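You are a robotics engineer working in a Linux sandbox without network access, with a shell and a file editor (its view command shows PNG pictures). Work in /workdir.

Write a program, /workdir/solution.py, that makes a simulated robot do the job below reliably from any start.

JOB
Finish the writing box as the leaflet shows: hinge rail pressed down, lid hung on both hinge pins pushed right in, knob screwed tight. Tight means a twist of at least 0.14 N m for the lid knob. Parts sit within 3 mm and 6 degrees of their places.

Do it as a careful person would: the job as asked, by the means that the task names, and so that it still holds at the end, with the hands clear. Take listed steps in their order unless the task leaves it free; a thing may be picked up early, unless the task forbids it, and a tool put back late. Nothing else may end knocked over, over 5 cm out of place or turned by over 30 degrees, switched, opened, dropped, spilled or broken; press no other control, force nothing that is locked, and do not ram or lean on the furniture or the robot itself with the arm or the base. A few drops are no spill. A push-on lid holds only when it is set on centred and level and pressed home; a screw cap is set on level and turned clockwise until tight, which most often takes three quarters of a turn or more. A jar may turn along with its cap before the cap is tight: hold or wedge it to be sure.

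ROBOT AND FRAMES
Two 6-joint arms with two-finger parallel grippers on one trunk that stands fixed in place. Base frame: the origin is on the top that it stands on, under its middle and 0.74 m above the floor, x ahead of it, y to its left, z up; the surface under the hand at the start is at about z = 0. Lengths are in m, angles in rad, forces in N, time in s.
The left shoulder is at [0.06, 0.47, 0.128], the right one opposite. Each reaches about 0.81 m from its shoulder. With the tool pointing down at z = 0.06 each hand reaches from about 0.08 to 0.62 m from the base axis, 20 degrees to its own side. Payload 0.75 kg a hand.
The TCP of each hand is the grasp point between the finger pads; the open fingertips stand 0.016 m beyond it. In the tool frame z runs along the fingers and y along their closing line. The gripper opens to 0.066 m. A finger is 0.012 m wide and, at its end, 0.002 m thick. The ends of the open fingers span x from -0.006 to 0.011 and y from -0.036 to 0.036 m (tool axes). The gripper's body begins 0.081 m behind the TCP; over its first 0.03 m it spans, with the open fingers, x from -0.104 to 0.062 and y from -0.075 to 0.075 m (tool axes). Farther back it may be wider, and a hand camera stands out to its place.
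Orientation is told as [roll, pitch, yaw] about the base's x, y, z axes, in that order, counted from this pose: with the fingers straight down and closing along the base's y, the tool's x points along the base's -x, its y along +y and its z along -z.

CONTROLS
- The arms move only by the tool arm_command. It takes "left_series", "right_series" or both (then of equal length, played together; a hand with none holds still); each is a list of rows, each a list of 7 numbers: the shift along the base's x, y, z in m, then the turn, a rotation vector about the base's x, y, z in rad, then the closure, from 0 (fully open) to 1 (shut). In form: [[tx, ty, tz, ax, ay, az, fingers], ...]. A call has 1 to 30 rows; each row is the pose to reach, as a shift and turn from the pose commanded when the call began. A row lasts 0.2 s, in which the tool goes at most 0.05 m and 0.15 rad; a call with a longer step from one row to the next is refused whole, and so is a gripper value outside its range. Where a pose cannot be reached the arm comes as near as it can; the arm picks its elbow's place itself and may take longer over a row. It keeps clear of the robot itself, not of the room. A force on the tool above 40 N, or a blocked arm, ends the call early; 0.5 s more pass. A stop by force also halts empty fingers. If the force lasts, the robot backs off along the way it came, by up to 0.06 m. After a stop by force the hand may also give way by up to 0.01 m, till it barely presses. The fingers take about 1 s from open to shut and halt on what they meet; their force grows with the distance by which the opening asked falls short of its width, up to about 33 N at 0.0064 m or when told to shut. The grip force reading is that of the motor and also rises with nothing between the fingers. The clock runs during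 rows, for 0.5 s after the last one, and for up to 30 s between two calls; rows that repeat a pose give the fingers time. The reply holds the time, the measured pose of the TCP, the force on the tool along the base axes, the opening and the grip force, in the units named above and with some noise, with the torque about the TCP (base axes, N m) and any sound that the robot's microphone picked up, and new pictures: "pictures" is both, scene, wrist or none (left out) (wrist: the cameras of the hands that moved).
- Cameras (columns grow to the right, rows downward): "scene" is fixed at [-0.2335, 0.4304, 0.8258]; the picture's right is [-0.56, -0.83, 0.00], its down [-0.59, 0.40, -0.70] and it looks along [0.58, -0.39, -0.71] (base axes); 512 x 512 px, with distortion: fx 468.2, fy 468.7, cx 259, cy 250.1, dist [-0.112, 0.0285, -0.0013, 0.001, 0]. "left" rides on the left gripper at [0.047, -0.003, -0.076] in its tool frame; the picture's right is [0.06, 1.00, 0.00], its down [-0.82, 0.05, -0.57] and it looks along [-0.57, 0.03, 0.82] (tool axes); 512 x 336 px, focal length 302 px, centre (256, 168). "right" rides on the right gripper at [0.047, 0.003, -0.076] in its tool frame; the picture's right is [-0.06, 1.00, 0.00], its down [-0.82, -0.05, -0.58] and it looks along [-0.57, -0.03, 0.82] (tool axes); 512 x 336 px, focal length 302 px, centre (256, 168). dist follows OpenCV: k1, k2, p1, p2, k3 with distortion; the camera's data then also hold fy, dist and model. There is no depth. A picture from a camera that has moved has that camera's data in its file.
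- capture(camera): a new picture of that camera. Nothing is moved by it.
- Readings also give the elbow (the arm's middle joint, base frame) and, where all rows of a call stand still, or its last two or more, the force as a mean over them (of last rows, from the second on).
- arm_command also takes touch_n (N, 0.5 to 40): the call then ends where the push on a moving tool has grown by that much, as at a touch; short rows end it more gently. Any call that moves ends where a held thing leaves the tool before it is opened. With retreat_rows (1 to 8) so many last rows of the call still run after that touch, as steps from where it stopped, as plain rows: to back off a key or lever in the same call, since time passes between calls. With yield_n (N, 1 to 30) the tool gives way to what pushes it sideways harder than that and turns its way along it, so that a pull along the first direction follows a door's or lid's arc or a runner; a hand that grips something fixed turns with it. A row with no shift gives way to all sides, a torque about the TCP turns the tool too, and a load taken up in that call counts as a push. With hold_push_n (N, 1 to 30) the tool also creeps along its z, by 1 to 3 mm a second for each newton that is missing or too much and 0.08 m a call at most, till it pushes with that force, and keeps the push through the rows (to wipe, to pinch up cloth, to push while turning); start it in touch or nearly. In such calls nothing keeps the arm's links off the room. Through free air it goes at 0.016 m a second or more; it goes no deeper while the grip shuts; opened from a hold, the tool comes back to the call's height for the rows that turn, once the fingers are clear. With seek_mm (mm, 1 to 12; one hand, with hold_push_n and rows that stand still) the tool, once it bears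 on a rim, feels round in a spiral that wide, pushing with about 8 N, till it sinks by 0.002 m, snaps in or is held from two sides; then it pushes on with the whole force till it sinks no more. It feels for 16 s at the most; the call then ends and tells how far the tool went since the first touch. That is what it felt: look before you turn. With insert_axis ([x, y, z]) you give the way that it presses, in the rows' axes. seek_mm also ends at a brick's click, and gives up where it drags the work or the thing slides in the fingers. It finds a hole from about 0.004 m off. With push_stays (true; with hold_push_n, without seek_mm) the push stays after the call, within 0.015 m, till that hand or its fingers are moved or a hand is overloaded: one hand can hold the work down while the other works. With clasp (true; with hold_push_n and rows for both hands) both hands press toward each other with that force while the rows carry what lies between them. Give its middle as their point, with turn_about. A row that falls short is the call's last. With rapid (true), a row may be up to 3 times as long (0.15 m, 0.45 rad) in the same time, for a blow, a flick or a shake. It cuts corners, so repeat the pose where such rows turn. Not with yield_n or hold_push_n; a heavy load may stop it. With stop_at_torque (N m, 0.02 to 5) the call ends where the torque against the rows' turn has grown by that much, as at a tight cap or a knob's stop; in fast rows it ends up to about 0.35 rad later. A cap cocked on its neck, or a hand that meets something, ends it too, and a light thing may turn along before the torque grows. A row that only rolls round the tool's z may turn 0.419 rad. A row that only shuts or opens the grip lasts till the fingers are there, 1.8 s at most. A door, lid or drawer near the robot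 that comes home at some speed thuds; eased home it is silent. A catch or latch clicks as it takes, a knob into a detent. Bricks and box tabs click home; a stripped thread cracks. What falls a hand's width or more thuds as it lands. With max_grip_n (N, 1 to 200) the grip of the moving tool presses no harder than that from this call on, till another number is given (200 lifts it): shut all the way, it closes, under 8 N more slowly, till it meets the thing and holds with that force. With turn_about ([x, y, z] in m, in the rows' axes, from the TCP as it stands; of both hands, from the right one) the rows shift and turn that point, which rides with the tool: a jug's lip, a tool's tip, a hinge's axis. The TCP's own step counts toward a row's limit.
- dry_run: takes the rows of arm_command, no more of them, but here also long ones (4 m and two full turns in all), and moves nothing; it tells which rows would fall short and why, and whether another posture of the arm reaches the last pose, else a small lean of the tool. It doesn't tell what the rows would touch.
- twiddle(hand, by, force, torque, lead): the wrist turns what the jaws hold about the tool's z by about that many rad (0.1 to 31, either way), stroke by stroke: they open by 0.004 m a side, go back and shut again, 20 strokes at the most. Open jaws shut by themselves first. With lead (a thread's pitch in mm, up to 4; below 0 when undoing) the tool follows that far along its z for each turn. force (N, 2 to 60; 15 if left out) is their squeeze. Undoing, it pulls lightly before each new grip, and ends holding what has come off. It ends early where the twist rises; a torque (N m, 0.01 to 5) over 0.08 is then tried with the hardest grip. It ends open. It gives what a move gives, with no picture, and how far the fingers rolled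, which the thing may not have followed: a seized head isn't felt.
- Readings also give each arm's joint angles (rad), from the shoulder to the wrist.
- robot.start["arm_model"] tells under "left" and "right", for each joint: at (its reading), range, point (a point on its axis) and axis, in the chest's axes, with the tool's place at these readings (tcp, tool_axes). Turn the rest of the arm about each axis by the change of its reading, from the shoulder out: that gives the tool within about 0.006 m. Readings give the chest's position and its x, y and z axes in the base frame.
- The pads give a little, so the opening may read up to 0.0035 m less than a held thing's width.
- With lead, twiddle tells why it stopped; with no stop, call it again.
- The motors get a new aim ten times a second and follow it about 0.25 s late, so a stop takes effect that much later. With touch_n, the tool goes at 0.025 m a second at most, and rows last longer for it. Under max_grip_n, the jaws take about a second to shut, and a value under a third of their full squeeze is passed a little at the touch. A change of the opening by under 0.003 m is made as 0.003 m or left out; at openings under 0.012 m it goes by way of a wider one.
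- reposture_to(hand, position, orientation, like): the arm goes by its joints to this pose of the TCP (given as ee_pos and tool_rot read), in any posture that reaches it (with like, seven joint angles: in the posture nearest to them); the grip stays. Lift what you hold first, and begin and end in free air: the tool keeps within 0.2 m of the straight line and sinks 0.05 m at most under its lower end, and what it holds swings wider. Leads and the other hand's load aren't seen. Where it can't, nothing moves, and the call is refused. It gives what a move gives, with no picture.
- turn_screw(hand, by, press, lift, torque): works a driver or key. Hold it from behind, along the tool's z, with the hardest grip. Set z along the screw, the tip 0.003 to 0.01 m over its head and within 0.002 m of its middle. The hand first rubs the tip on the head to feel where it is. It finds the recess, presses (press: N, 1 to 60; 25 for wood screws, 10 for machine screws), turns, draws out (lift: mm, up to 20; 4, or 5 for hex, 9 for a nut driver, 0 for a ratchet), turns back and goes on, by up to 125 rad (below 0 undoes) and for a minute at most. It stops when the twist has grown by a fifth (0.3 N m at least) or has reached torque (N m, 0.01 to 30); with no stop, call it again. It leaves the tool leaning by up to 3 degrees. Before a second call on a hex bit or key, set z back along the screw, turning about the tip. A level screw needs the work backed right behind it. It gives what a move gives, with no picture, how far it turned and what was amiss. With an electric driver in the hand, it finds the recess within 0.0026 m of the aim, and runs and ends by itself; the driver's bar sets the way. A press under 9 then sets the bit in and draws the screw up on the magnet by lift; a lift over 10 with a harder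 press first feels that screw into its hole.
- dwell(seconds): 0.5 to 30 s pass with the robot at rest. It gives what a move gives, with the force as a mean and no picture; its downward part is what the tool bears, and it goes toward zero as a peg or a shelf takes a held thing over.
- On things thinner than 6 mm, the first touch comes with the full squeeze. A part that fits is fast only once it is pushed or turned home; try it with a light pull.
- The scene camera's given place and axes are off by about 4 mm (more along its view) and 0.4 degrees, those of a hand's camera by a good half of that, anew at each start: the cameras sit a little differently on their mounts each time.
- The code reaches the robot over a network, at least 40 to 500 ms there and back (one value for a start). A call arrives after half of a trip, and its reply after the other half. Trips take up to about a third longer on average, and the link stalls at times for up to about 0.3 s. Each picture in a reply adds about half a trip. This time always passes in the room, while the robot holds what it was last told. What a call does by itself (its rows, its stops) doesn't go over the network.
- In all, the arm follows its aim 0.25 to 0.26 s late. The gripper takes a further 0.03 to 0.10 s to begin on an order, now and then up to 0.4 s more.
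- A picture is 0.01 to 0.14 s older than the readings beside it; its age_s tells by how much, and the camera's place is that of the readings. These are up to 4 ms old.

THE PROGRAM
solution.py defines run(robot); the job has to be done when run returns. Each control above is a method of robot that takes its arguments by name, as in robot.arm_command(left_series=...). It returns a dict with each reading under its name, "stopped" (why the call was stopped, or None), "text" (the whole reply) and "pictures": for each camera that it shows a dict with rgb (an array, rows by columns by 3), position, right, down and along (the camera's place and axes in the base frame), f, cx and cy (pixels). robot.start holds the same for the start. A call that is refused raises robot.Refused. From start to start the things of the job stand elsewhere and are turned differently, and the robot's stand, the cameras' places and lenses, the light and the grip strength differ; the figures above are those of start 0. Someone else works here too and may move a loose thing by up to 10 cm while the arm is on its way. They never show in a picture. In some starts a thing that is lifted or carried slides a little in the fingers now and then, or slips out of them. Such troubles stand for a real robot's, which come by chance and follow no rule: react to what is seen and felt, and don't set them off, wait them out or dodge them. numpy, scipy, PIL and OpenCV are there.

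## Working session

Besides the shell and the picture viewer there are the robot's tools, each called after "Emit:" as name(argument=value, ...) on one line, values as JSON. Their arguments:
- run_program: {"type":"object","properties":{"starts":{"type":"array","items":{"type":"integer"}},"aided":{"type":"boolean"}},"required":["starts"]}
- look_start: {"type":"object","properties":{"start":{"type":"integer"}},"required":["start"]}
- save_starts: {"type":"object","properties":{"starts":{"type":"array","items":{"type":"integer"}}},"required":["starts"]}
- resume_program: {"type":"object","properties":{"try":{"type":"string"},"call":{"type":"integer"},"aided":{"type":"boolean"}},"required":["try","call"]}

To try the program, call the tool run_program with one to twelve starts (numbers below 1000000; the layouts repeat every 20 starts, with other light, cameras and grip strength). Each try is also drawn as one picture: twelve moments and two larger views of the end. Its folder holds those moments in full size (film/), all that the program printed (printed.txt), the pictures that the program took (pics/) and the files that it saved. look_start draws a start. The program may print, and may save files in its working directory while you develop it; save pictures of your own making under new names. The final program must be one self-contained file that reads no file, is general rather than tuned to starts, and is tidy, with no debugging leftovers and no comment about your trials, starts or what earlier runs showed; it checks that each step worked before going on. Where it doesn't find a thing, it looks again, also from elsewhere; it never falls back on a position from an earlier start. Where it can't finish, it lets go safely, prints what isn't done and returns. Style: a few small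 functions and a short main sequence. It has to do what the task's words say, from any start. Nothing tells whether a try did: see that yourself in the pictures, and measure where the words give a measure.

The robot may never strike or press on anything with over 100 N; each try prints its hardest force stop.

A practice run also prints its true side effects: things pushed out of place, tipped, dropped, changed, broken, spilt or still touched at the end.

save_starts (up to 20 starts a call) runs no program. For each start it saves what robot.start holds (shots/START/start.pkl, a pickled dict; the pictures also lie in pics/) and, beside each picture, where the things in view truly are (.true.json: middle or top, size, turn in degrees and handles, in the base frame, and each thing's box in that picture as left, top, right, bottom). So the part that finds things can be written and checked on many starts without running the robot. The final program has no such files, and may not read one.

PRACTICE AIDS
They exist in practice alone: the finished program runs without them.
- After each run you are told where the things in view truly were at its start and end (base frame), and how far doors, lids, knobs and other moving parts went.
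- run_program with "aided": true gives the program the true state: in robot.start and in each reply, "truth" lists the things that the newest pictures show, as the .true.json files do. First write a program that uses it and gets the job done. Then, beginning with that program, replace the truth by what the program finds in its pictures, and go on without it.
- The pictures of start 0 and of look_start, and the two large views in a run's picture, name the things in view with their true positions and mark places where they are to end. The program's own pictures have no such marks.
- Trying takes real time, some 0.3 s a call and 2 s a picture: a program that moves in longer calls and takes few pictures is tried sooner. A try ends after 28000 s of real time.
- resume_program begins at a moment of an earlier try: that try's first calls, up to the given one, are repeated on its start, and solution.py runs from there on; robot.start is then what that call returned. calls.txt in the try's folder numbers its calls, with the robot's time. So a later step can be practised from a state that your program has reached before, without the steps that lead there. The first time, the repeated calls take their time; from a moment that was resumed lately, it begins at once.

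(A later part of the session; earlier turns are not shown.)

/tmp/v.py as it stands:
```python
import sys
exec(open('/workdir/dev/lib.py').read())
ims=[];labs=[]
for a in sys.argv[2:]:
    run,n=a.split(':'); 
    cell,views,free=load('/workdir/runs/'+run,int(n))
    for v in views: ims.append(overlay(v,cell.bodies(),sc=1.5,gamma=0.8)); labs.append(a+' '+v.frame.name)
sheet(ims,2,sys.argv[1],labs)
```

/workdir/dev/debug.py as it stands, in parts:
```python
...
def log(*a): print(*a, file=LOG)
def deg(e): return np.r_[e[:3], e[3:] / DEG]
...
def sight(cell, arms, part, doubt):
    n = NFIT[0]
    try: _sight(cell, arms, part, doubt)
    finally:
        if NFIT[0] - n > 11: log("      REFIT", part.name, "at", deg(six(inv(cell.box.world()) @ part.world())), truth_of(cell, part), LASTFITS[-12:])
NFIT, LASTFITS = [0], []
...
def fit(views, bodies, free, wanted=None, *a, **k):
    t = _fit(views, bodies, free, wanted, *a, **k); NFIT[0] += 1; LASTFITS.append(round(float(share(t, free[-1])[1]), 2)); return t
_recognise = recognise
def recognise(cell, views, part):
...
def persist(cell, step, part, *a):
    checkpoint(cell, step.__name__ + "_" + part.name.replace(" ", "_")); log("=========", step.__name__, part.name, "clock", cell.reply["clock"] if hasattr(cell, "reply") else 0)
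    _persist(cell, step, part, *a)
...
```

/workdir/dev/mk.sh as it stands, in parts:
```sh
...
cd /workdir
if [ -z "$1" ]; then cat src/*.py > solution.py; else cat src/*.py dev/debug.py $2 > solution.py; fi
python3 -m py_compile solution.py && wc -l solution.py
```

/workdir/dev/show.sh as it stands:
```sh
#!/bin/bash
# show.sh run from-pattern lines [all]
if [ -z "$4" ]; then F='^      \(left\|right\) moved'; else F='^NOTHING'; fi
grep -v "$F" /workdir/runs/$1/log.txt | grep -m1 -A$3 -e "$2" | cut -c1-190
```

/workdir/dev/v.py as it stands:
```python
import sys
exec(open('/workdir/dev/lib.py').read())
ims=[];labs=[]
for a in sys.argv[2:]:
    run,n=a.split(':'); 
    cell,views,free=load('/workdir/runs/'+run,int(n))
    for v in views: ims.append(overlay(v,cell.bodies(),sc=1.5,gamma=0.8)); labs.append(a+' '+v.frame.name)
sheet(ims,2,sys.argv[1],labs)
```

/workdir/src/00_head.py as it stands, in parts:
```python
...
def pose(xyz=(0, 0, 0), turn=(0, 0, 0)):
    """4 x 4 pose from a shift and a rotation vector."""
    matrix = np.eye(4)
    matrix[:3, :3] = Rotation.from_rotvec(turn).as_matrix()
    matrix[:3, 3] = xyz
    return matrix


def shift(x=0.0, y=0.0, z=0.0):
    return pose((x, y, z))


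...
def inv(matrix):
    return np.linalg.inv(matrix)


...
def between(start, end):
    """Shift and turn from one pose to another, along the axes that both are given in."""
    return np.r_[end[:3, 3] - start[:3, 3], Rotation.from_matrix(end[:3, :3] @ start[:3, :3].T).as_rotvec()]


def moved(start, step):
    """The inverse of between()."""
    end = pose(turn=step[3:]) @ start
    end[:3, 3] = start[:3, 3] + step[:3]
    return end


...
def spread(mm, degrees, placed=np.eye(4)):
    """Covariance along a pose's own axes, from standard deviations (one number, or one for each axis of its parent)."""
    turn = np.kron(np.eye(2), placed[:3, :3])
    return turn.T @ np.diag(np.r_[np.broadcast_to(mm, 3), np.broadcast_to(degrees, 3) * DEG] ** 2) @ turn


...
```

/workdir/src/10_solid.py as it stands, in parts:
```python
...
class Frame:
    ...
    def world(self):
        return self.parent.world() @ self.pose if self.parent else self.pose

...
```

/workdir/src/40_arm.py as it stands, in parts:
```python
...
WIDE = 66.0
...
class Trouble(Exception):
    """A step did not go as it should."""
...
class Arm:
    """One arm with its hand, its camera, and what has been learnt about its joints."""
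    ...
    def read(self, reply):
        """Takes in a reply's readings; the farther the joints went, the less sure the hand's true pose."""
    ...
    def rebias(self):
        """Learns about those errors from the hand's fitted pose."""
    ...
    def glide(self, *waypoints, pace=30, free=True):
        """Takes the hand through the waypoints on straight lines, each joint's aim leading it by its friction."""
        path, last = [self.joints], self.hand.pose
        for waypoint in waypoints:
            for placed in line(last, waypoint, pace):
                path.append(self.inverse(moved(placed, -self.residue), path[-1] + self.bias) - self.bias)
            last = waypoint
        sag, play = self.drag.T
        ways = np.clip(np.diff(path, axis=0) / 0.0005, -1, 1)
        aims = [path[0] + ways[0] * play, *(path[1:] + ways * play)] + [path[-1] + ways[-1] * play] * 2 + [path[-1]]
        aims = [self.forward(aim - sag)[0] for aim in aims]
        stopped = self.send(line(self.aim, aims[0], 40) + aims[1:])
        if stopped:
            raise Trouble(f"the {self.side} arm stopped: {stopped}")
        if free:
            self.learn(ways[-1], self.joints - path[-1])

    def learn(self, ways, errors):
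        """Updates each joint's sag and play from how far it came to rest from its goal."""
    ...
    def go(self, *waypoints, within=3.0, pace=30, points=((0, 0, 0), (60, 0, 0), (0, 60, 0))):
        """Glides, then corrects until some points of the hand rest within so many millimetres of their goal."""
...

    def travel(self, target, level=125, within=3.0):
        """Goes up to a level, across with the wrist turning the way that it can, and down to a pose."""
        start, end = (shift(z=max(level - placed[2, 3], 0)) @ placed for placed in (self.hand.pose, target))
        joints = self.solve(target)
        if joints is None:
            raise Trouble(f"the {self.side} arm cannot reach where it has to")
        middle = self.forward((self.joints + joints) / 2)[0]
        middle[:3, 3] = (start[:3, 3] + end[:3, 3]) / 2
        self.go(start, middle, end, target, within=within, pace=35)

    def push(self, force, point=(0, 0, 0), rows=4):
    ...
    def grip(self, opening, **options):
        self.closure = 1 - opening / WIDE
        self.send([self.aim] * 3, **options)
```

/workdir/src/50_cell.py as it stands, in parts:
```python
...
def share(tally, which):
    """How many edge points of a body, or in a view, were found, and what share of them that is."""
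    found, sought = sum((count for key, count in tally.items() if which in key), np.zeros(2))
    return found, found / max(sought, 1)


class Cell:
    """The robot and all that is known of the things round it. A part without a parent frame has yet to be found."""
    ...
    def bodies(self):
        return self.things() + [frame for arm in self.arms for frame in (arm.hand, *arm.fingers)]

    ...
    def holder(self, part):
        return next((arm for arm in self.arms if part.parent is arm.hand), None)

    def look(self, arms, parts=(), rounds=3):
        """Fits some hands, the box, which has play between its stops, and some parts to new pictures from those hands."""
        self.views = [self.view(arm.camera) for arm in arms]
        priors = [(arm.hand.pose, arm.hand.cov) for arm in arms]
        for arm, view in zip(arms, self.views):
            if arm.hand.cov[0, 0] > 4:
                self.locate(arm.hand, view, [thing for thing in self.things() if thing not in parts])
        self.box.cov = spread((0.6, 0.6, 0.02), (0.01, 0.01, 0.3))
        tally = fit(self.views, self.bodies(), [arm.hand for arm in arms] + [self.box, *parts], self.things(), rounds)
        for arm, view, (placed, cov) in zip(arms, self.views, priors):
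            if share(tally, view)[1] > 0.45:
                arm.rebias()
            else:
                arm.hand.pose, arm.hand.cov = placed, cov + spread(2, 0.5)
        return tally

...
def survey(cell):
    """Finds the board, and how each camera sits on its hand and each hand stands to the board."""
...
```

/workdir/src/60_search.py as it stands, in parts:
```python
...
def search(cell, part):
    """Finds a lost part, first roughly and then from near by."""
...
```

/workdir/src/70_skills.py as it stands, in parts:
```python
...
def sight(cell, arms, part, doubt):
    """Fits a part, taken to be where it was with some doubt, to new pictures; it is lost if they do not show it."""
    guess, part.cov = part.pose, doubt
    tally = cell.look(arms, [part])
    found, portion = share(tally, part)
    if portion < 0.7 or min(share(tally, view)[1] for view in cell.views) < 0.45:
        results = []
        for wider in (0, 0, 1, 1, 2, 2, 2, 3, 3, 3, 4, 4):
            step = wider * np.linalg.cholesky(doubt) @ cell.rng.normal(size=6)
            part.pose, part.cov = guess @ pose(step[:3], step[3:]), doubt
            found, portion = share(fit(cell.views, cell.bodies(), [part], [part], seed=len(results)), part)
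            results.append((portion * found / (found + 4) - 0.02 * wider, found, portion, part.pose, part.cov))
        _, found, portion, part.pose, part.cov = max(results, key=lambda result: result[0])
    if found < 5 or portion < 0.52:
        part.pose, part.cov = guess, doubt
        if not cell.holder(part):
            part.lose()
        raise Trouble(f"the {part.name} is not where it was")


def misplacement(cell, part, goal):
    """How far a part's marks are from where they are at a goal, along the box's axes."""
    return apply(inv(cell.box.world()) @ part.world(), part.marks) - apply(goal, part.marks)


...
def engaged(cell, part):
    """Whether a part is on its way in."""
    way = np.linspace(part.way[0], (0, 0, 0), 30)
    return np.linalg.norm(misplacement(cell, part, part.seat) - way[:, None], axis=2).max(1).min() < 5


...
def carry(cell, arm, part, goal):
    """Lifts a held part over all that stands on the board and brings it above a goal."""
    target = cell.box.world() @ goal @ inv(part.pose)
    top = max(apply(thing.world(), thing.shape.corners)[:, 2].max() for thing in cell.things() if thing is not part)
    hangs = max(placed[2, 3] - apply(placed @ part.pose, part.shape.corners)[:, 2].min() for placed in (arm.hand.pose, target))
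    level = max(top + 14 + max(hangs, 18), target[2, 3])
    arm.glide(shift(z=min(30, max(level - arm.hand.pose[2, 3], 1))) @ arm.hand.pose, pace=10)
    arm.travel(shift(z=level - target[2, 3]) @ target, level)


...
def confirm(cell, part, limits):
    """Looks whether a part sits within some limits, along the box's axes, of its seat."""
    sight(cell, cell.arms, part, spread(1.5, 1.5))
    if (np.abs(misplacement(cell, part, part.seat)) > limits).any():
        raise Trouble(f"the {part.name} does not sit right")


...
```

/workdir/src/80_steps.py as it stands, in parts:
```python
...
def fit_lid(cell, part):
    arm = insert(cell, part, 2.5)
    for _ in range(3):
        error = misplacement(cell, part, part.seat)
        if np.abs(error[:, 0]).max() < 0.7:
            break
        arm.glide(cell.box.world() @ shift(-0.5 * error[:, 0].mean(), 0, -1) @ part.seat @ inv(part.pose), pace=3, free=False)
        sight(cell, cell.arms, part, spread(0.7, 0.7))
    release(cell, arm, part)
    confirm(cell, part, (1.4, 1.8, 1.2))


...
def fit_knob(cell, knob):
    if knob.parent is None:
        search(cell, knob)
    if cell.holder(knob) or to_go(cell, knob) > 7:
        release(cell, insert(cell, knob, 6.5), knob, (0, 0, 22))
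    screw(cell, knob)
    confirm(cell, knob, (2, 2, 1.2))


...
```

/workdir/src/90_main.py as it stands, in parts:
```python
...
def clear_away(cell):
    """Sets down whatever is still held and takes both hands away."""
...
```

```bash
cd /workdir; dev/show.sh 028_start9 "^watch right" 40 all | grep -v REFIT | cut -c1-170; python3 dev/v.py /tmp/a.png 028_start9:18 028_start9:19
```

```text
watch right
  look 17 call 41 t 1.8 box [ 0.01 -0.49  0.03]
      left moved [ 5.08 -0.3   1.7  -0.08 -0.37  0.2 ] board:11/12 box:192/214 partition:58/165 knob:38/39
      right moved [-0.59  0.2  -1.44 -0.21  0.31 -0.03] board:171/174 box:543/585 partition:118/135 right pin:12/14 pen rest:25/39
      partition moved [-1.47  0.91 -1.76  2.53  3.27 -1.57] at [-40.62  29.42  83.8    2.59   2.64  -1.02] est-true [-0.7 -1.   0.8] yaw -89.0 tilt 4
align left partition 0.4
  look 18 call 56 t 1.5 box [-0.17 -0.21 -0.24]
      left moved [ 0.19 -0.04  0.45 -0.18 -0.03 -0.12] board:14/14 box:231/288 partition:76/159 knob:27/32
      right moved [ 0.01  0.04 -0.31 -0.03  0.06  0.03] board:234/242 box:525/564 partition:100/128 right pin:11/13 pen rest:40/55
      partition moved [ 0.26 -0.09  0.21 -0.29 -0.43 -0.12] at [-44.6   28.97  68.03  -0.58  -0.47  -0.22] est-true [0.2 0.2 0. ] yaw -91.0 tilt 2
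  look 19 call 68 t 1.5 box [-0.2  -0.23 -0.26]
      left moved [ 0.02  0.06 -0.1  -0.06 -0.03 -0.  ] board:12/14 box:224/290 partition:78/148 knob:32/37
      right moved [-0.12 -0.    0.05 -0.01 -0.09 -0.06] board:238/247 box:530/563 partition:90/119 right pin:11/13 pen rest:40/55
      partition moved [-0.17 -0.5   0.09 -1.16  0.07 -0.35] at [-44.86  29.43  66.35  -1.27   0.03  -0.34] est-true [ 0.1 -0.1  0.3] yaw -91.0 tilt 1
  align -> [ 0.14 -0.24 -0.63  0.14 -0.45 -0.75]
feed left partition
  look 20 call 75 t 1.5 box [ 0.09 -0.31 -0.32]
      left moved [-0.53 -0.45  0.24  0.01  0.17 -0.15] board:12/17 box:272/391 partition:96/144 knob:5/5
      right moved [-0.19  0.16  0.27 -0.02 -0.01  0.11] board:263/276 box:531/561 partition:31/45 left pin:11/11 right pin:12/14 knob:3/3 pen rest:40/56
      partition moved [-0.94  0.23  4.03  0.43  0.63  0.27] at [-46.68  29.28  48.46  -0.     0.59   0.49] est-true [-1.2 -0.8  3.5] yaw -90.0 tilt 3
  feed -> 29.1 [-1.86 -1.16 29.09 -1.9  -0.26 26.64] F [-2.4  2.7 12.2]
align left partition 0.4
  look 21 call 81 t 1.2 box [-0.   -0.34 -0.38]
      left moved [ 0.45 -0.16  0.1  -0.06 -0.05  0.11] board:11/13 box:207/264 partition:83/165 knob:27/29
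      right moved [ 0.03 -0.06 -0.09 -0.    0.03 -0.01] board:239/249 box:525/558 partition:91/123 right pin:11/13 pen rest:41/56
      partition moved [ 1.95 -0.52 -3.31 -1.31 -3.25 -0.54] at [-42.31  29.27  64.12  -1.26  -3.43  -0.15] est-true [-0.4 -1.3  1.1] yaw -91.0 tilt 4
  look 22 call 86 t 1.2 box [ 0.01 -0.36 -0.4 ]
      left moved [ 0.11  0.35 -0.18 -0.   -0.02  0.04] board:15/15 box:247/318 partition:72/140 knob:33/38
      right moved [ 0.03 -0.01  0.05 -0.    0.01  0.02] board:239/248 box:518/558 partition:95/125 right pin:13/14 pen rest:41/56
      partition moved [ 0.26  0.48 -0.08  1.31 -0.51 -0.01] at [-44.9   30.73  66.66   1.34  -0.45   0.  ] est-true [ 0.2 -0.8  0.7] yaw -91.0 tilt 1
  look 23 call 98 t 1.5 box [-0.   -0.3  -0.42]
      left moved [-0.45  0.69 -0.43  0.17  0.05  0.02] board:14/16 box:248/326 partition:88/176 knob:28/32
      right moved [-0.12  0.06 -0.    0.1   0.03 -0.03] board:235/244 box:517/558 partition:93/123 right pin:13/14 pen rest:42/56
      partition moved [-0.45 -0.01  0.19 -0.14 -0.1  -0.05] at [-45.47  30.6   66.5   -0.15   0.03  -0.  ] est-true [-0.2 -0.3  0.5] yaw -91.0 tilt 1
```

View /tmp/a.png

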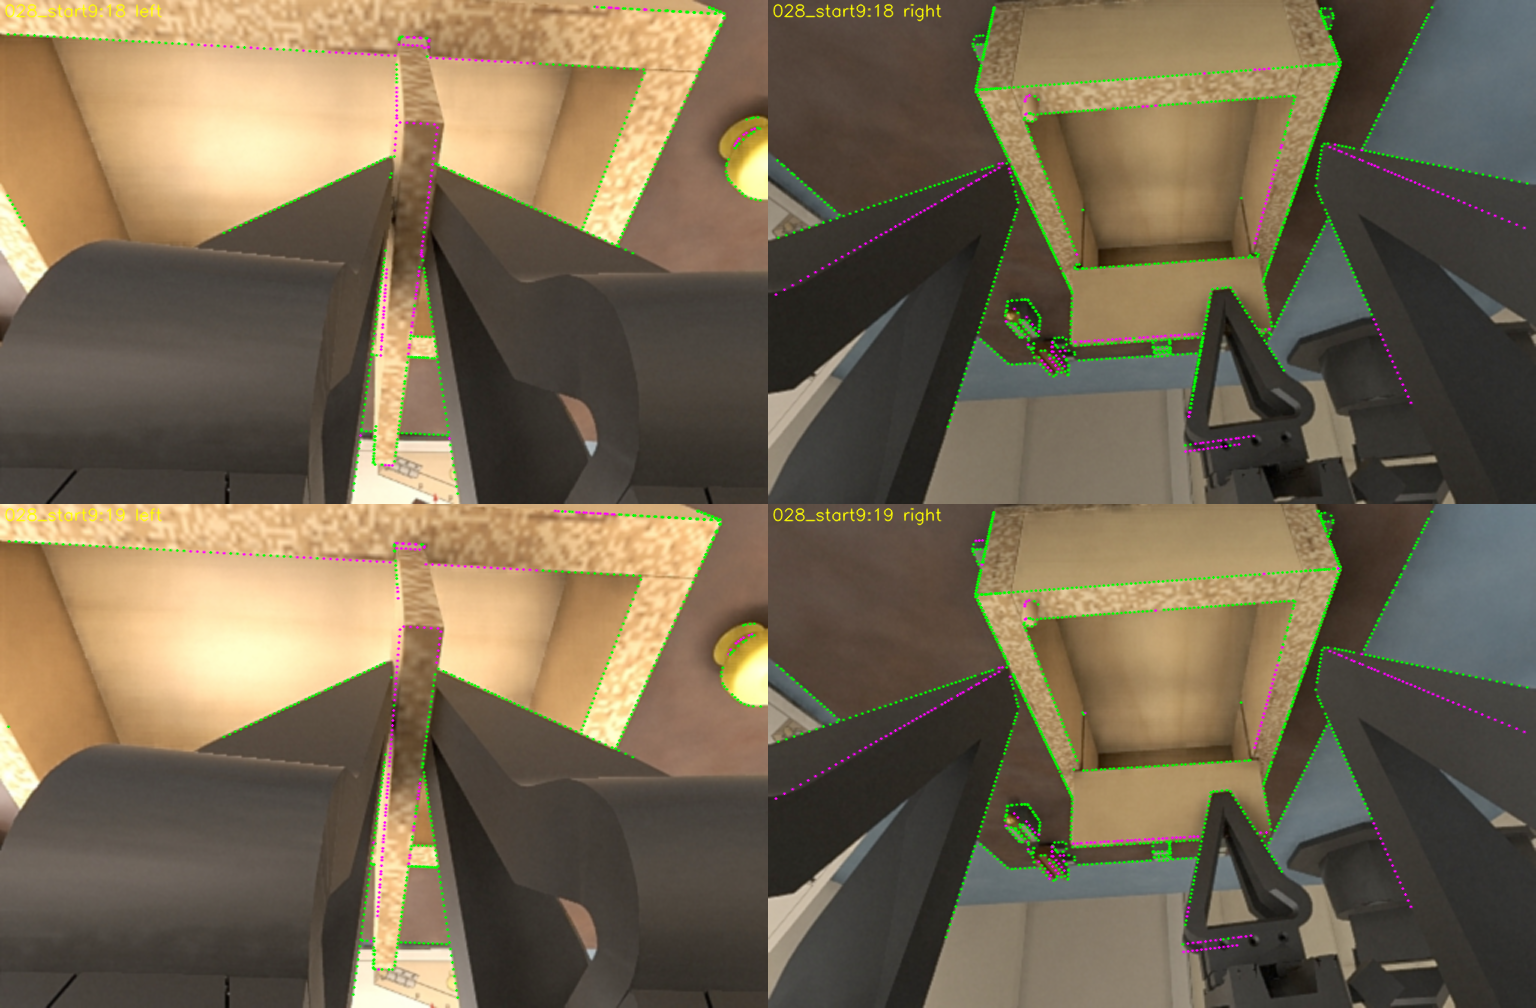

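```bash
cd /workdir; dev/show.sh 028_start0 "=== fit_knob" 60 | cut -c1-200; for s in 7 9 2 18; do echo "## $s"; grep -A40 "^screw" runs/028_start$s/log.txt | grep "TEXT\|knob moved" | cut -c1-220 | head -12; done
```

```text
========= fit_knob knob clock 803.0
direct_grasp knob
  direct_grasp -> [0] 10
take knob
  look 74 call 400 t 1.0 box [ 0.91 -0.12  0.03]
      knob moved [-0.05  0.09 -0.1   0.17  0.09  0.06] at [-41.11 246.63  14.18   1.28   0.86   3.52] est-true [-0.1  0.2 -0.4] yaw -20.0 tilt 0
  look 75 call 404 t 0.8 box [ 0.8  -0.34  0.06]
      knob moved [ 0.07 -0.11  0.13 -0.34 -0.25  0.65] at [-40.79 246.75  14.3    0.95   0.6    4.14] est-true [-0.1  0.2 -0.3] yaw -20.0 tilt 0
  take -> left opening 24.5 F [-0.35  0.26 -0.31] off [ 0.65 -0.34  1.43 -0.21 -0.44 -0.03]
carry left knob
watch right
  look 76 call 412 t 2.6 box [ 0.48  0.59 -0.04]
      knob moved [ 0.39  0.4  -0.02  0.19  0.01  0.32] at [-71.34  -1.03  97.83   0.57  -0.34   0.73] est-true [ 0.2 -0.6 -0.9] yaw -24.0 tilt 1
align left knob 0.5
  look 77 call 419 t 1.8 box [0.34 0.88 0.01]
      knob moved [ 0.03  0.01 -0.02  0.25 -0.06  0.17] at [-71.44   0.17  87.18   0.52   0.01   0.06] est-true [-0.  -0.1 -0.5] yaw -25.0 tilt 1
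  align -> [-0.24  0.17 -0.82 -0.23 -0.04 -0.82]
feed left knob
  look 78 call 426 t 2.7 box [0.36 0.71 0.11]
      knob moved [-0.2   0.59  0.18  0.92  0.25 -0.27] at [-71.32  -0.25  76.77   0.36  -0.11  -0.4 ] est-true [-0.9  0.2  0.1] yaw -25.0 tilt 0
  feed -> 2.8 [-0.12 -0.25  2.77 -0.17 -0.4   2.77] F [-0.8  0.7  3.3]
release left knob
screw knob
  look 79 call 433 t 1.2 box [ 0.56  0.28 -0.01]
      knob moved [ 0.51  0.57 -1.08  0.08  0.32  0.03] at [-71.24   0.3   75.79   0.39   0.31  -0.39] est-true [-0.6  0.5 -0.9] yaw -25.0 tilt 0
   TEXT call 439 fingers rolled: 11.921
   TEXT call 439 strokes: 6
  look 80 call 443 t 1.5 box [-0.13 -0.38 -0.18]
      knob moved [-0.01  0.2  -1.85  0.07  0.24 -0.02] at [-71.26   0.51  73.94   0.46   0.55  -0.41] est-true [ 0.8  0.2 -1.8] yaw 15.0 tilt 0
   TEXT call 451 fingers rolled: 10.001
   TEXT call 451 strokes: 6
  look 81 call 455 t 1.6 box [ 0.75 -0.11 -0.11]
      knob moved [ 0.01  0.15 -1.    0.11  0.21  0.03] at [-71.26   0.67  72.94   0.57   0.76  -0.38] est-true [-0.3  0.5 -1.8] yaw 119.0 tilt 0
   TEXT call 460 fingers rolled: 1.955
   TEXT call 460 strokes: 3
   TEXT call 460 stopped: the twist at the wrist rose to the torque asked for
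watch left
confirm knob
  look 82 call 467 t 2.2 box [0.27 0.31 0.05]
      knob moved [-0.49  0.43 -0.16  0.78  1.23  0.11] at [-71.75   1.11  72.79   1.35   1.98  -0.27] est-true [-0.   0.  -0.9] yaw -24.0 tilt 0
TROUBLE call 467 the knob does not sit right
screw knob
  look 83 call 472 t 0.8 box [0.28 0.31 0.  ]
      knob moved [ 0.12  0.23 -0.66  0.11  0.04  0.03] at [-71.66   1.35  72.14   1.47   2.02  -0.24] est-true [ 0.1  0.3 -1.6] yaw -24.0 tilt 0
   TEXT call 477 fingers rolled: 0.07
   TEXT call 477 strokes: 2
   TEXT call 477 stopped: the twist at the wrist rose to the torque asked for
watch left
confirm knob
  look 84 call 485 t 2.1 box [ 0.71 -0.51 -0.13]
      knob moved [ 0.12 -0.9   0.89  0.35 -0.56  0.16] at [-71.51   0.43  73.     1.82   1.46  -0.09] est-true [-0.4 -0.4 -0.7] yaw -25.0 tilt 0
checkpoint fit_rest_pen_rest call 485
========= fit_rest pen rest clock 1151.0
direct_grasp pen rest
  direct_grasp -> [0] 2
take pen rest
  look 85 call 490 t 1.4 box [ 1.08  0.34 -0.07]
      pen rest moved [ 0.2   0.38  0.28 -0.34 -0.28 -0.07] at [ 88.71 302.46  22.92  -0.37  -0.31   0.  ] est-true [ 0.2  0.7 -0.2] yaw -90.0 tilt 0
  look 86 call 493 t 1.0 box [ 0.92  0.69 -0.24]
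      pen rest moved [ 0.04 -0.18 -0.12  0.31  0.17 -0.06] at [ 88.03 302.18  22.82  -0.05  -0.14   0.11] est-true [ 0.2  0.5 -0.3] yaw -90.0 tilt 0
  take -> left opening 18.9 F [ 0.42 -0.11  0.  ] off [ 0.06 -0.77  0.31 -0.12 -0.08  0.13]
## 7
      knob moved [ 0.19 -0.57 -0.74 -0.15  0.14 -0.09] at [-71.33  -0.19  76.12   0.44   0.23  -0.81] est-true [-0.2 -0.2 -0.6] yaw -174.0 tilt 0
   TEXT call 416 fingers rolled: 11.868
   TEXT call 416 strokes: 5
      knob moved [-0.06  0.11 -1.59 -0.16  0.27 -0.04] at [-71.4   -0.06  74.53   0.27   0.51  -0.85] est-true [ 0.3 -1.6 -1.2] yaw -133.0 tilt 0
   TEXT call 427 fingers rolled: 8.5
   TEXT call 427 strokes: 5
      knob moved [-0.24 -0.07 -0.75 -0.1   0.27  0.05] at [-71.65  -0.12  73.78   0.18   0.77  -0.8 ] est-true [ 0.7 -0.9 -1. ] yaw 103.0 tilt 0
   TEXT call 433 fingers rolled: 4.765
   TEXT call 433 strokes: 4
   TEXT call 433 stopped: the twist at the wrist rose to the torque asked for
      knob moved [-0.37  0.24 -0.2  -0.42  0.75 -0.05] at [-72.02   0.12  73.58  -0.24   1.53  -0.85] est-true [-0.6  0.4 -0.2] yaw -173.0 tilt 0
## 9
      knob moved [-0.1   0.1  -1.59 -0.17 -0.12  0.03] at [-70.57  -0.01  75.4    0.99   0.17  -0.3 ] est-true [-0.7 -0.1 -1.4] yaw -37.0 tilt 0
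   TEXT call 387 fingers rolled: 9.215
   TEXT call 387 strokes: 7
      knob moved [-0.07  0.56 -1.57 -0.4  -0.03 -0.01] at [-70.64   0.57  73.85   0.59   0.14  -0.31] est-true [ 0.   0.6 -1.9] yaw 160.0 tilt 0
   TEXT call 396 fingers rolled: 8.971
   TEXT call 396 strokes: 5
      knob moved [ 0.05 -0.01 -0.77 -0.23 -0.1  -0.02] at [-70.59   0.56  73.08   0.37   0.04  -0.33] est-true [-0.6 -0.4 -1.7] yaw -33.0 tilt 0
   TEXT call 406 fingers rolled: 6.248
   TEXT call 406 strokes: 5
   TEXT call 406 stopped: the twist at the wrist rose to the torque asked for
      knob moved [-0.5  -0.23 -0.2  -1.55  0.61 -0.1 ] at [-71.09   0.34  72.88  -1.18   0.66  -0.42] est-true [-0.2  0.3 -0.9] yaw -31.0 tilt 0
## 2
      knob moved [ 0.2   0.3  -1.05  0.01  0.16  0.02] at [-71.2    0.86  75.66   0.21  -0.02  -0.8 ] est-true [-0.1 -0.4 -1.1] yaw 49.0 tilt 0
   TEXT call 504 fingers rolled: 12.043
   TEXT call 504 strokes: 5
      knob moved [ 0.04 -0.   -1.3   0.05  0.2  -0.01] at [-71.16   0.87  74.36   0.26   0.18  -0.81] est-true [ 0.4  0.2 -1.4] yaw 80.0 tilt 0
   TEXT call 513 fingers rolled: 13.561
   TEXT call 513 strokes: 8
   TEXT call 513 stopped: the twist at the wrist rose to the torque asked for
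      knob moved [-0.19 -0.25 -1.45  0.08  0.66 -0.42] at [-71.36   0.63  72.91   0.34   0.84  -1.22] est-true [-0.5  0.2 -0.9] yaw 51.0 tilt 0
## 18
      knob moved [ 0.11 -0.04 -0.04  0.12  0.03  0.02] at [-71.42   0.12  75.86   0.42   0.27  -0.01] est-true [-1.2  0.1 -0.9] yaw -29.0 tilt 0
   TEXT call 496 fingers rolled: 9.495
   TEXT call 496 strokes: 8
      knob moved [ 0.02 -0.3  -0.85  0.04  0.03  0.04] at [-71.41  -0.18  75.01   0.46   0.3    0.03] est-true [-0.5  0.1 -0.7] yaw 152.0 tilt 0
   TEXT call 508 fingers rolled: 8.762
   TEXT call 508 strokes: 8
      knob moved [-0.2   0.91 -1.34  0.   -0.04  0.03] at [-71.62   0.74  73.68   0.47   0.26   0.06] est-true [-1.   0.1 -1.1] yaw 16.0 tilt 0
   TEXT call 519 fingers rolled: 6.859
   TEXT call 519 strokes: 5
   TEXT call 519 stopped: the twist at the wrist rose to the torque asked for
      knob moved [ 0.15  0.01 -0.38 -0.19 -0.07  0.2 ] at [-71.47   0.75  73.3    0.28   0.19   0.25] est-true [-0.5 -0.  -0.4] yaw -27.0 tilt 0
```

```bash
cd /workdir; python3 - <<'EOF'
def sub(path, old, new, count=1):
    s = open(path).read()
    assert old in s, (path, old)
    open(path, "w").write(s.replace(old, new, count))
p = "src/40_arm.py"
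sub(p, '''        if free:
            self.learn(''', '''        if free and np.linalg.norm(self.force) > 15 and np.linalg.norm(between(self.hand.pose, last)[:3]) > 7:
            raise Trouble(f"the {self.side} hand has met something")
        if free:
            self.learn(''')
sub(p, '''        self.go(start, middle, end, target, within=within, pace=35)
''', '''        if np.linalg.norm(between(start, end)[:3]) > 120:
            self.glide(start, middle, pace=35)
            self.go(end, target, within=within, pace=35)
        else:
            self.go(start, middle, end, target, within=within, pace=35)
''')
sub(p, "def travel(self, target, level=125,", "def travel(self, target, level=135,")
p = "src/70_skills.py"
sub(p, "top + 14 + max(hangs, 18)", "top + 24 + max(hangs, 18)")
s = open(p).read()
a, b = s.index("    found, portion = share(tally, part)\n"), s.index("        part.pose, part.cov = guess, doubt\n")
s = s[:a] + '''    found, portion = share(tally, part)
    if portion < 0.7 or not cell.located:
        results = [(portion * found / (found + 4) + 0.06, found, portion, part.pose, part.cov)] * cell.located
        for wider in (0, 1, 1, 2, 2, 2, 3, 3, 3, 4, 4):
            step = wider * np.linalg.cholesky(doubt) @ cell.rng.normal(size=6)
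            part.pose, part.cov = guess @ pose(step[:3], step[3:]), doubt
            found, portion = share(fit(cell.views, cell.bodies(), [part], [part]), part)
            results.append((portion * found / (found + 4) - 0.02 * wider, found, portion, part.pose, part.cov))
        _, found, portion, part.pose, part.cov = max(results, key=lambda result: result[0])
    if found < 5 or portion < (0.45 if cell.holder(part) or engaged(cell, part) else 0.55):
''' + s[b:]
s = s.replace('''    tally = cell.look(arms, [part])
    found, portion = share(tally, part)
''', '''    found, portion = share(cell.look(arms, [part]), part)
''')
s = s.replace('''    if (np.abs(misplacement(cell, part, part.seat)) > limits).any():
''', '''    error = misplacement(cell, part, part.seat)
    if (np.maximum(error, error * (-1, -1, -0.4)) > limits).any():
''')
open(p, "w").write(s)
sub("src/50_cell.py", '''        for arm, view, (placed, cov) in zip(arms, self.views, priors):
            if share(tally, view)[1] > 0.45:
                arm.rebias()
            else:
                arm.hand.pose, arm.hand.cov = placed, cov + spread(2, 0.5)
''', '''        self.located = True
        for arm, view, (placed, cov) in zip(arms, self.views, priors):
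            if share(tally, view)[1] > 0.45:
                arm.rebias()
            else:
                arm.hand.pose, arm.hand.cov, self.located = placed, cov + spread(2, 0.5), False
''')
sub("src/80_steps.py", "confirm(cell, knob, (2, 2, 1.2))", "confirm(cell, knob, (2.5, 2.5, 1.2))")
p = "dev/debug.py"
sub(p, "NFIT[0] - n > 11", "NFIT[0] - n > 10")
sub(p, "_recognise = recognise", '''_glide = Arm.glide
def glide(self, *w, **k):
    far = np.linalg.norm(between(self.hand.pose, w[-1])[:3])
    try: _glide(self, *w, **k)
    finally:
        e = between(w[-1], self.hand.pose)
        if k.get("free", True) and (np.linalg.norm(self.force) > 7 or abs(e[2]) > 8): log("      GLIDE call", self.cell.calls, self.side, "far %.0f" % far, "err", deg(e), "F", self.force)
Arm.glide = glide
_recognise = recognise''')
open("dev/drop.py", "w").write('''

# experiment: let a part go at some share of its carry
_carry = carry
DROPPED = set()
def carry(cell, arm, part, goal):
    if part.name in DROPS and part.name not in DROPPED:
        DROPPED.add(part.name); frac, lift = DROPS[part.name]
        target = cell.box.world() @ goal @ inv(part.pose); start = arm.hand.pose
        arm.glide(shift(z=30) @ start, pace=10)
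        mid = moved(start, frac * between(start, target)); mid[2, 3] = lift
        arm.travel(mid, level=lift, within=8)
        log("EXPERIMENT drop", part.name); arm.grip(min(arm.opening + 15, WIDE)); arm.grip(0)
        raise Trouble("dropped on purpose")
    _carry(cell, arm, part, goal)
''')
EOF
cat > /tmp/e.py <<'EOF'
_run = run
def run(robot):
    global DROPS
    key = int(abs(robot.start["left_ee_pos"][0]) * 1e4)
    rng = np.random.default_rng(key)
    DROPS = {"partition": (rng.uniform(0.2, 1.0), 131)}
    log("DROPS", DROPS)
    cell = Cell(robot); survey(cell); search(cell, cell.lid); search(cell, cell.knob)
    try: persist(cell, fit_partition, cell.partition)
    except Trouble as t: print("gave up:", t)
    clear_away(cell)
EOF
dev/mk.sh d "dev/drop.py /tmp/e.py"
```

```text
1848 solution.py
```

Emit:
run_program(starts=[5,9,3,11,14,17], aided=true)

```text
start 5: the program ran to its end; ended at 619 s after 151 calls; force stops 0; side effects: none; picture: runs/030_start5/film.png
truly, at the start (base frame, m): box partition middle [0.205, 0.3, 0.039], turned -90.0 degrees; box lid middle [0.224, -0.24, 0.037], turned -90.0 degrees; pen rest middle [0.36, 0.312, 0.031], turned -90.0 degrees; hinge pin middle [0.3, 0.209, 0.033], turned 0.0 degrees; hinge pin middle [0.36, 0.199, 0.033], turned 180.0 degrees; hinge rail middle [0.352, -0.24, 0.037], turned -90.0 degrees; lid knob middle [0.195, 0.133, 0.027], turned -90.0 degrees
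truly, at the end (base frame, m): box partition middle [0.219, 0.148, 0.018], turned -146.0 degrees; box lid middle [0.224, -0.24, 0.037], turned -90.0 degrees; hinge pin middle [0.3, 0.209, 0.033], turned 0.0 degrees; hinge pin middle [0.36, 0.199, 0.033], turned 180.0 degrees; hinge rail middle [0.352, -0.24, 0.037], turned -90.0 degrees; lid knob middle [0.189, 0.188, 0.027], turned 104.0 degrees; plywood writing box middle [0.225, 0.01, 0.044], turned -90.0 degrees; hinged box board middle [0.27, 0.01, 0.018], turned -90.0 degrees; writing box leaflet middle [0.548, -0.027, 0.133], turned -90.0 degrees
trouble: dropped on purpose
trouble: the partition lies so that it cannot be taken
trouble: the partition lies so that it cannot be taken
trouble: the partition lies so that it cannot be taken
trouble: the partition lies so that it cannot be taken
trouble: the partition lies so that it cannot be taken
trouble: the partition lies so that it cannot be taken
gave up: the partition lies so that it cannot be taken

start 9: the program ran to its end; ended at 414 s after 195 calls; force stops 0; side effects: none; picture: runs/030_start9/film.png
truly, at the start (base frame, m): box partition middle [0.305, 0.35, 0.039], turned -90.0 degrees; box lid middle [0.324, -0.19, 0.037], turned -90.0 degrees; pen rest middle [0.46, 0.362, 0.031], turned -90.0 degrees; hinge pin middle [0.4, 0.259, 0.033], turned 0.0 degrees; hinge pin middle [0.46, 0.249, 0.033], turned 180.0 degrees; hinge rail middle [0.452, -0.19, 0.037], turned -90.0 degrees; lid knob middle [0.314, 0.216, 0.027], turned -21.0 degrees; plywood writing box middle [0.325, 0.06, 0.044], turned -90.0 degrees; hinged box board middle [0.37, 0.06, 0.018], turned -90.0 degrees
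truly, at the end (base frame, m): box partition middle [0.326, 0.089, 0.042], turned -90.0 degrees; box lid middle [0.324, -0.19, 0.037], turned -90.0 degrees; pen rest middle [0.46, 0.362, 0.031], turned -90.0 degrees; hinge pin middle [0.4, 0.259, 0.033], turned 0.0 degrees; hinge pin middle [0.46, 0.249, 0.033], turned 180.0 degrees; hinge rail middle [0.452, -0.19, 0.037], turned -90.0 degrees; lid knob middle [0.314, 0.216, 0.027], turned -21.0 degrees; plywood writing box middle [0.325, 0.059, 0.044], turned -90.0 degrees; hinged box board middle [0.37, 0.06, 0.018], turned -90.0 degrees; writing box leaflet middle [0.66, 0.001, 0.133], turned -86.0 degrees
trouble: dropped on purpose

start 3: the program ran to its end; ended at 336 s after 146 calls; force stops 0; side effects: none; picture: runs/030_start3/film.png
truly, at the start (base frame, m): box partition middle [0.255, 0.25, 0.039], turned -90.0 degrees; box lid middle [0.274, -0.29, 0.037], turned -90.0 degrees; pen rest middle [0.41, 0.262, 0.031], turned -90.0 degrees; hinge pin middle [0.35, 0.159, 0.033], turned 0.0 degrees; hinge pin middle [0.41, 0.149, 0.033], turned 180.0 degrees; hinge rail middle [0.402, -0.29, 0.037], turned -90.0 degrees; lid knob middle [0.254, 0.092, 0.027], turned -146.0 degrees
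truly, at the end (base frame, m): box partition middle [0.275, -0.011, 0.042], turned -90.0 degrees; box lid middle [0.274, -0.29, 0.037], turned -90.0 degrees; pen rest middle [0.41, 0.262, 0.031], turned -90.0 degrees; hinge pin middle [0.35, 0.159, 0.033], turned 0.0 degrees; hinge pin middle [0.41, 0.149, 0.033], turned 180.0 degrees; hinge rail middle [0.402, -0.29, 0.037], turned -90.0 degrees; lid knob middle [0.254, 0.092, 0.027], turned -146.0 degrees; plywood writing box middle [0.275, -0.04, 0.044], turned -90.0 degrees; hinged box board middle [0.32, -0.04, 0.018], turned -90.0 degrees; writing box leaflet middle [0.612, -0.122, 0.133], turned -86.0 degrees
trouble: dropped on purpose

start 11: the program ran to its end; ended at 231 s after 113 calls; force stops 0; side effects: none; picture: runs/030_start11/film.png
truly, at the start (base frame, m): box partition middle [0.305, 0.25, 0.039], turned -90.0 degrees; box lid middle [0.305, -0.356, 0.036], turned 18.0 degrees; pen rest middle [0.46, 0.262, 0.031], turned -90.0 degrees; hinge pin middle [0.4, 0.159, 0.033], turned 0.0 degrees; hinge pin middle [0.46, 0.149, 0.033], turned 180.0 degrees; hinge rail middle [0.452, -0.29, 0.037], turned -90.0 degrees; lid knob middle [0.321, 0.085, 0.027], turned 171.0 degrees; plywood writing box middle [0.325, -0.04, 0.044], turned -90.0 degrees; hinged box board middle [0.37, -0.04, 0.018], turned -90.0 degrees; writing box leaflet middle [0.65, -0.13, 0.133], turned -90.0 degrees
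truly, at the end (base frame, m): box partition middle [0.324, -0.01, 0.042], turned -90.0 degrees; box lid middle [0.305, -0.356, 0.036], turned 18.0 degrees; pen rest middle [0.46, 0.262, 0.031], turned -90.0 degrees; hinge pin middle [0.4, 0.159, 0.033], turned 0.0 degrees; hinge pin middle [0.46, 0.149, 0.033], turned 180.0 degrees; hinge rail middle [0.452, -0.29, 0.037], turned -90.0 degrees; lid knob middle [0.321, 0.085, 0.027], turned 171.0 degrees; plywood writing box middle [0.324, -0.039, 0.044], turned -90.0 degrees; hinged box board middle [0.37, -0.04, 0.018], turned -90.0 degrees; writing box leaflet middle [0.65, -0.13, 0.133], turned -90.0 degrees
trouble: dropped on purpose

start 14: the program ran to its end; ended at 361 s after 214 calls; force stops 0; side effects: none; picture: runs/030_start14/film.png
truly, at the start (base frame, m): box partition middle [0.305, 0.25, 0.039], turned -90.0 degrees; box lid middle [0.324, -0.29, 0.037], turned -90.0 degrees; pen rest middle [0.46, 0.262, 0.031], turned -90.0 degrees; hinge pin middle [0.4, 0.159, 0.033], turned 0.0 degrees; hinge pin middle [0.46, 0.149, 0.033], turned 180.0 degrees; hinge rail middle [0.452, -0.29, 0.037], turned -90.0 degrees; lid knob middle [0.321, 0.108, 0.027], turned -44.0 degrees; plywood writing box middle [0.325, -0.04, 0.044], turned -90.0 degrees
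truly, at the end (base frame, m): box partition middle [0.325, -0.01, 0.042], turned -90.0 degrees; box lid middle [0.324, -0.29, 0.037], turned -90.0 degrees; pen rest middle [0.46, 0.262, 0.031], turned -90.0 degrees; hinge pin middle [0.4, 0.159, 0.033], turned 0.0 degrees; hinge pin middle [0.46, 0.149, 0.033], turned 180.0 degrees; hinge rail middle [0.452, -0.29, 0.037], turned -90.0 degrees; lid knob middle [0.321, 0.108, 0.027], turned -43.0 degrees; plywood writing box middle [0.325, -0.04, 0.044], turned -90.0 degrees; hinged box board middle [0.37, -0.04, 0.018], turned -90.0 degrees
trouble: dropped on purpose

start 17: the program ran to its end; ended at 436 s after 203 calls; force stops 0; side effects: none; picture: runs/030_start17/film.png
truly, at the start (base frame, m): box partition middle [0.205, 0.3, 0.039], turned -90.0 degrees; box lid middle [0.211, -0.322, 0.035], turned -71.0 degrees; pen rest middle [0.36, 0.312, 0.031], turned -90.0 degrees; hinge pin middle [0.3, 0.209, 0.033], turned 0.0 degrees; hinge pin middle [0.36, 0.199, 0.033], turned 180.0 degrees; hinge rail middle [0.352, -0.24, 0.037], turned -90.0 degrees; lid knob middle [0.221, 0.231, 0.027], turned 78.0 degrees
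truly, at the end (base frame, m): box partition middle [0.225, 0.04, 0.042], turned -90.0 degrees; box lid middle [0.211, -0.322, 0.035], turned -71.0 degrees; pen rest middle [0.36, 0.312, 0.031], turned -90.0 degrees; hinge pin middle [0.3, 0.209, 0.033], turned 0.0 degrees; hinge pin middle [0.36, 0.199, 0.033], turned 180.0 degrees; hinge rail middle [0.352, -0.24, 0.037], turned -90.0 degrees; lid knob middle [0.288, 0.286, 0.027], turned 77.0 degrees; plywood writing box middle [0.225, 0.01, 0.044], turned -90.0 degrees; hinged box board middle [0.27, 0.01, 0.018], turned -90.0 degrees
trouble: dropped on purpose
trouble: the partition is not where it was
trouble: the partition is not where it was
```

```bash
cd /workdir && ls && ls runs | tail -20 && wc -l src/*.py && cat dev/mk.sh && cat dev/show.sh && cat dev/drop.py && cat /tmp/e.py
```

```text
__pycache__
dev
pics
runs
shots
solution.py
src
start0
026_start7
027_start0
027_start18
027_start19
027_start2
027_start5
027_start9
028_start0
028_start18
028_start2
028_start5
028_start7
028_start9
029_start5
030_start11
030_start14
030_start17
030_start3
030_start5
030_start9
   92 src/00_head.py
  117 src/10_solid.py
   97 src/20_model.py
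   84 src/25_parts.py
  209 src/30_vision.py
  197 src/40_arm.py
  167 src/50_cell.py
  211 src/60_search.py
   91 src/65_grasps.py
  231 src/70_skills.py
  142 src/80_steps.py
   46 src/90_main.py
 1684 total
#!/bin/bash
# usage: mk.sh            final program
#        mk.sh d [file]   with logging, and an experiment
cd /workdir
if [ -z "$1" ]; then cat src/*.py > solution.py; else cat src/*.py dev/debug.py $2 > solution.py; fi
python3 -m py_compile solution.py && wc -l solution.py
#!/bin/bash
# show.sh run from-pattern lines [all]
if [ -z "$4" ]; then F='^      \(left\|right\) moved'; else F='^NOTHING'; fi
grep -v "$F" /workdir/runs/$1/log.txt | grep -m1 -A$3 -e "$2" | cut -c1-190


# experiment: let a part go at some share of its carry
_carry = carry
DROPPED = set()
def carry(cell, arm, part, goal):
    if part.name in DROPS and part.name not in DROPPED:
        DROPPED.add(part.name); frac, lift = DROPS[part.name]
        target = cell.box.world() @ goal @ inv(part.pose); start = arm.hand.pose
        arm.glide(shift(z=30) @ start, pace=10)
        mid = moved(start, frac * between(start, target)); mid[2, 3] = lift
        arm.travel(mid, level=lift, within=8)
        log("EXPERIMENT drop", part.name); arm.grip(min(arm.opening + 15, WIDE)); arm.grip(0)
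        raise Trouble("dropped on purpose")
    _carry(cell, arm, part, goal)
_run = run
def run(robot):
    global DROPS
    key = int(abs(robot.start["left_ee_pos"][0]) * 1e4)
    rng = np.random.default_rng(key)
    DROPS = {"partition": (rng.uniform(0.2, 1.0), 131)}
    log("DROPS", DROPS)
    cell = Cell(robot); survey(cell); search(cell, cell.lid); search(cell, cell.knob)
    try: persist(cell, fit_partition, cell.partition)
    except Trouble as t: print("gave up:", t)
    clear_away(cell)
```

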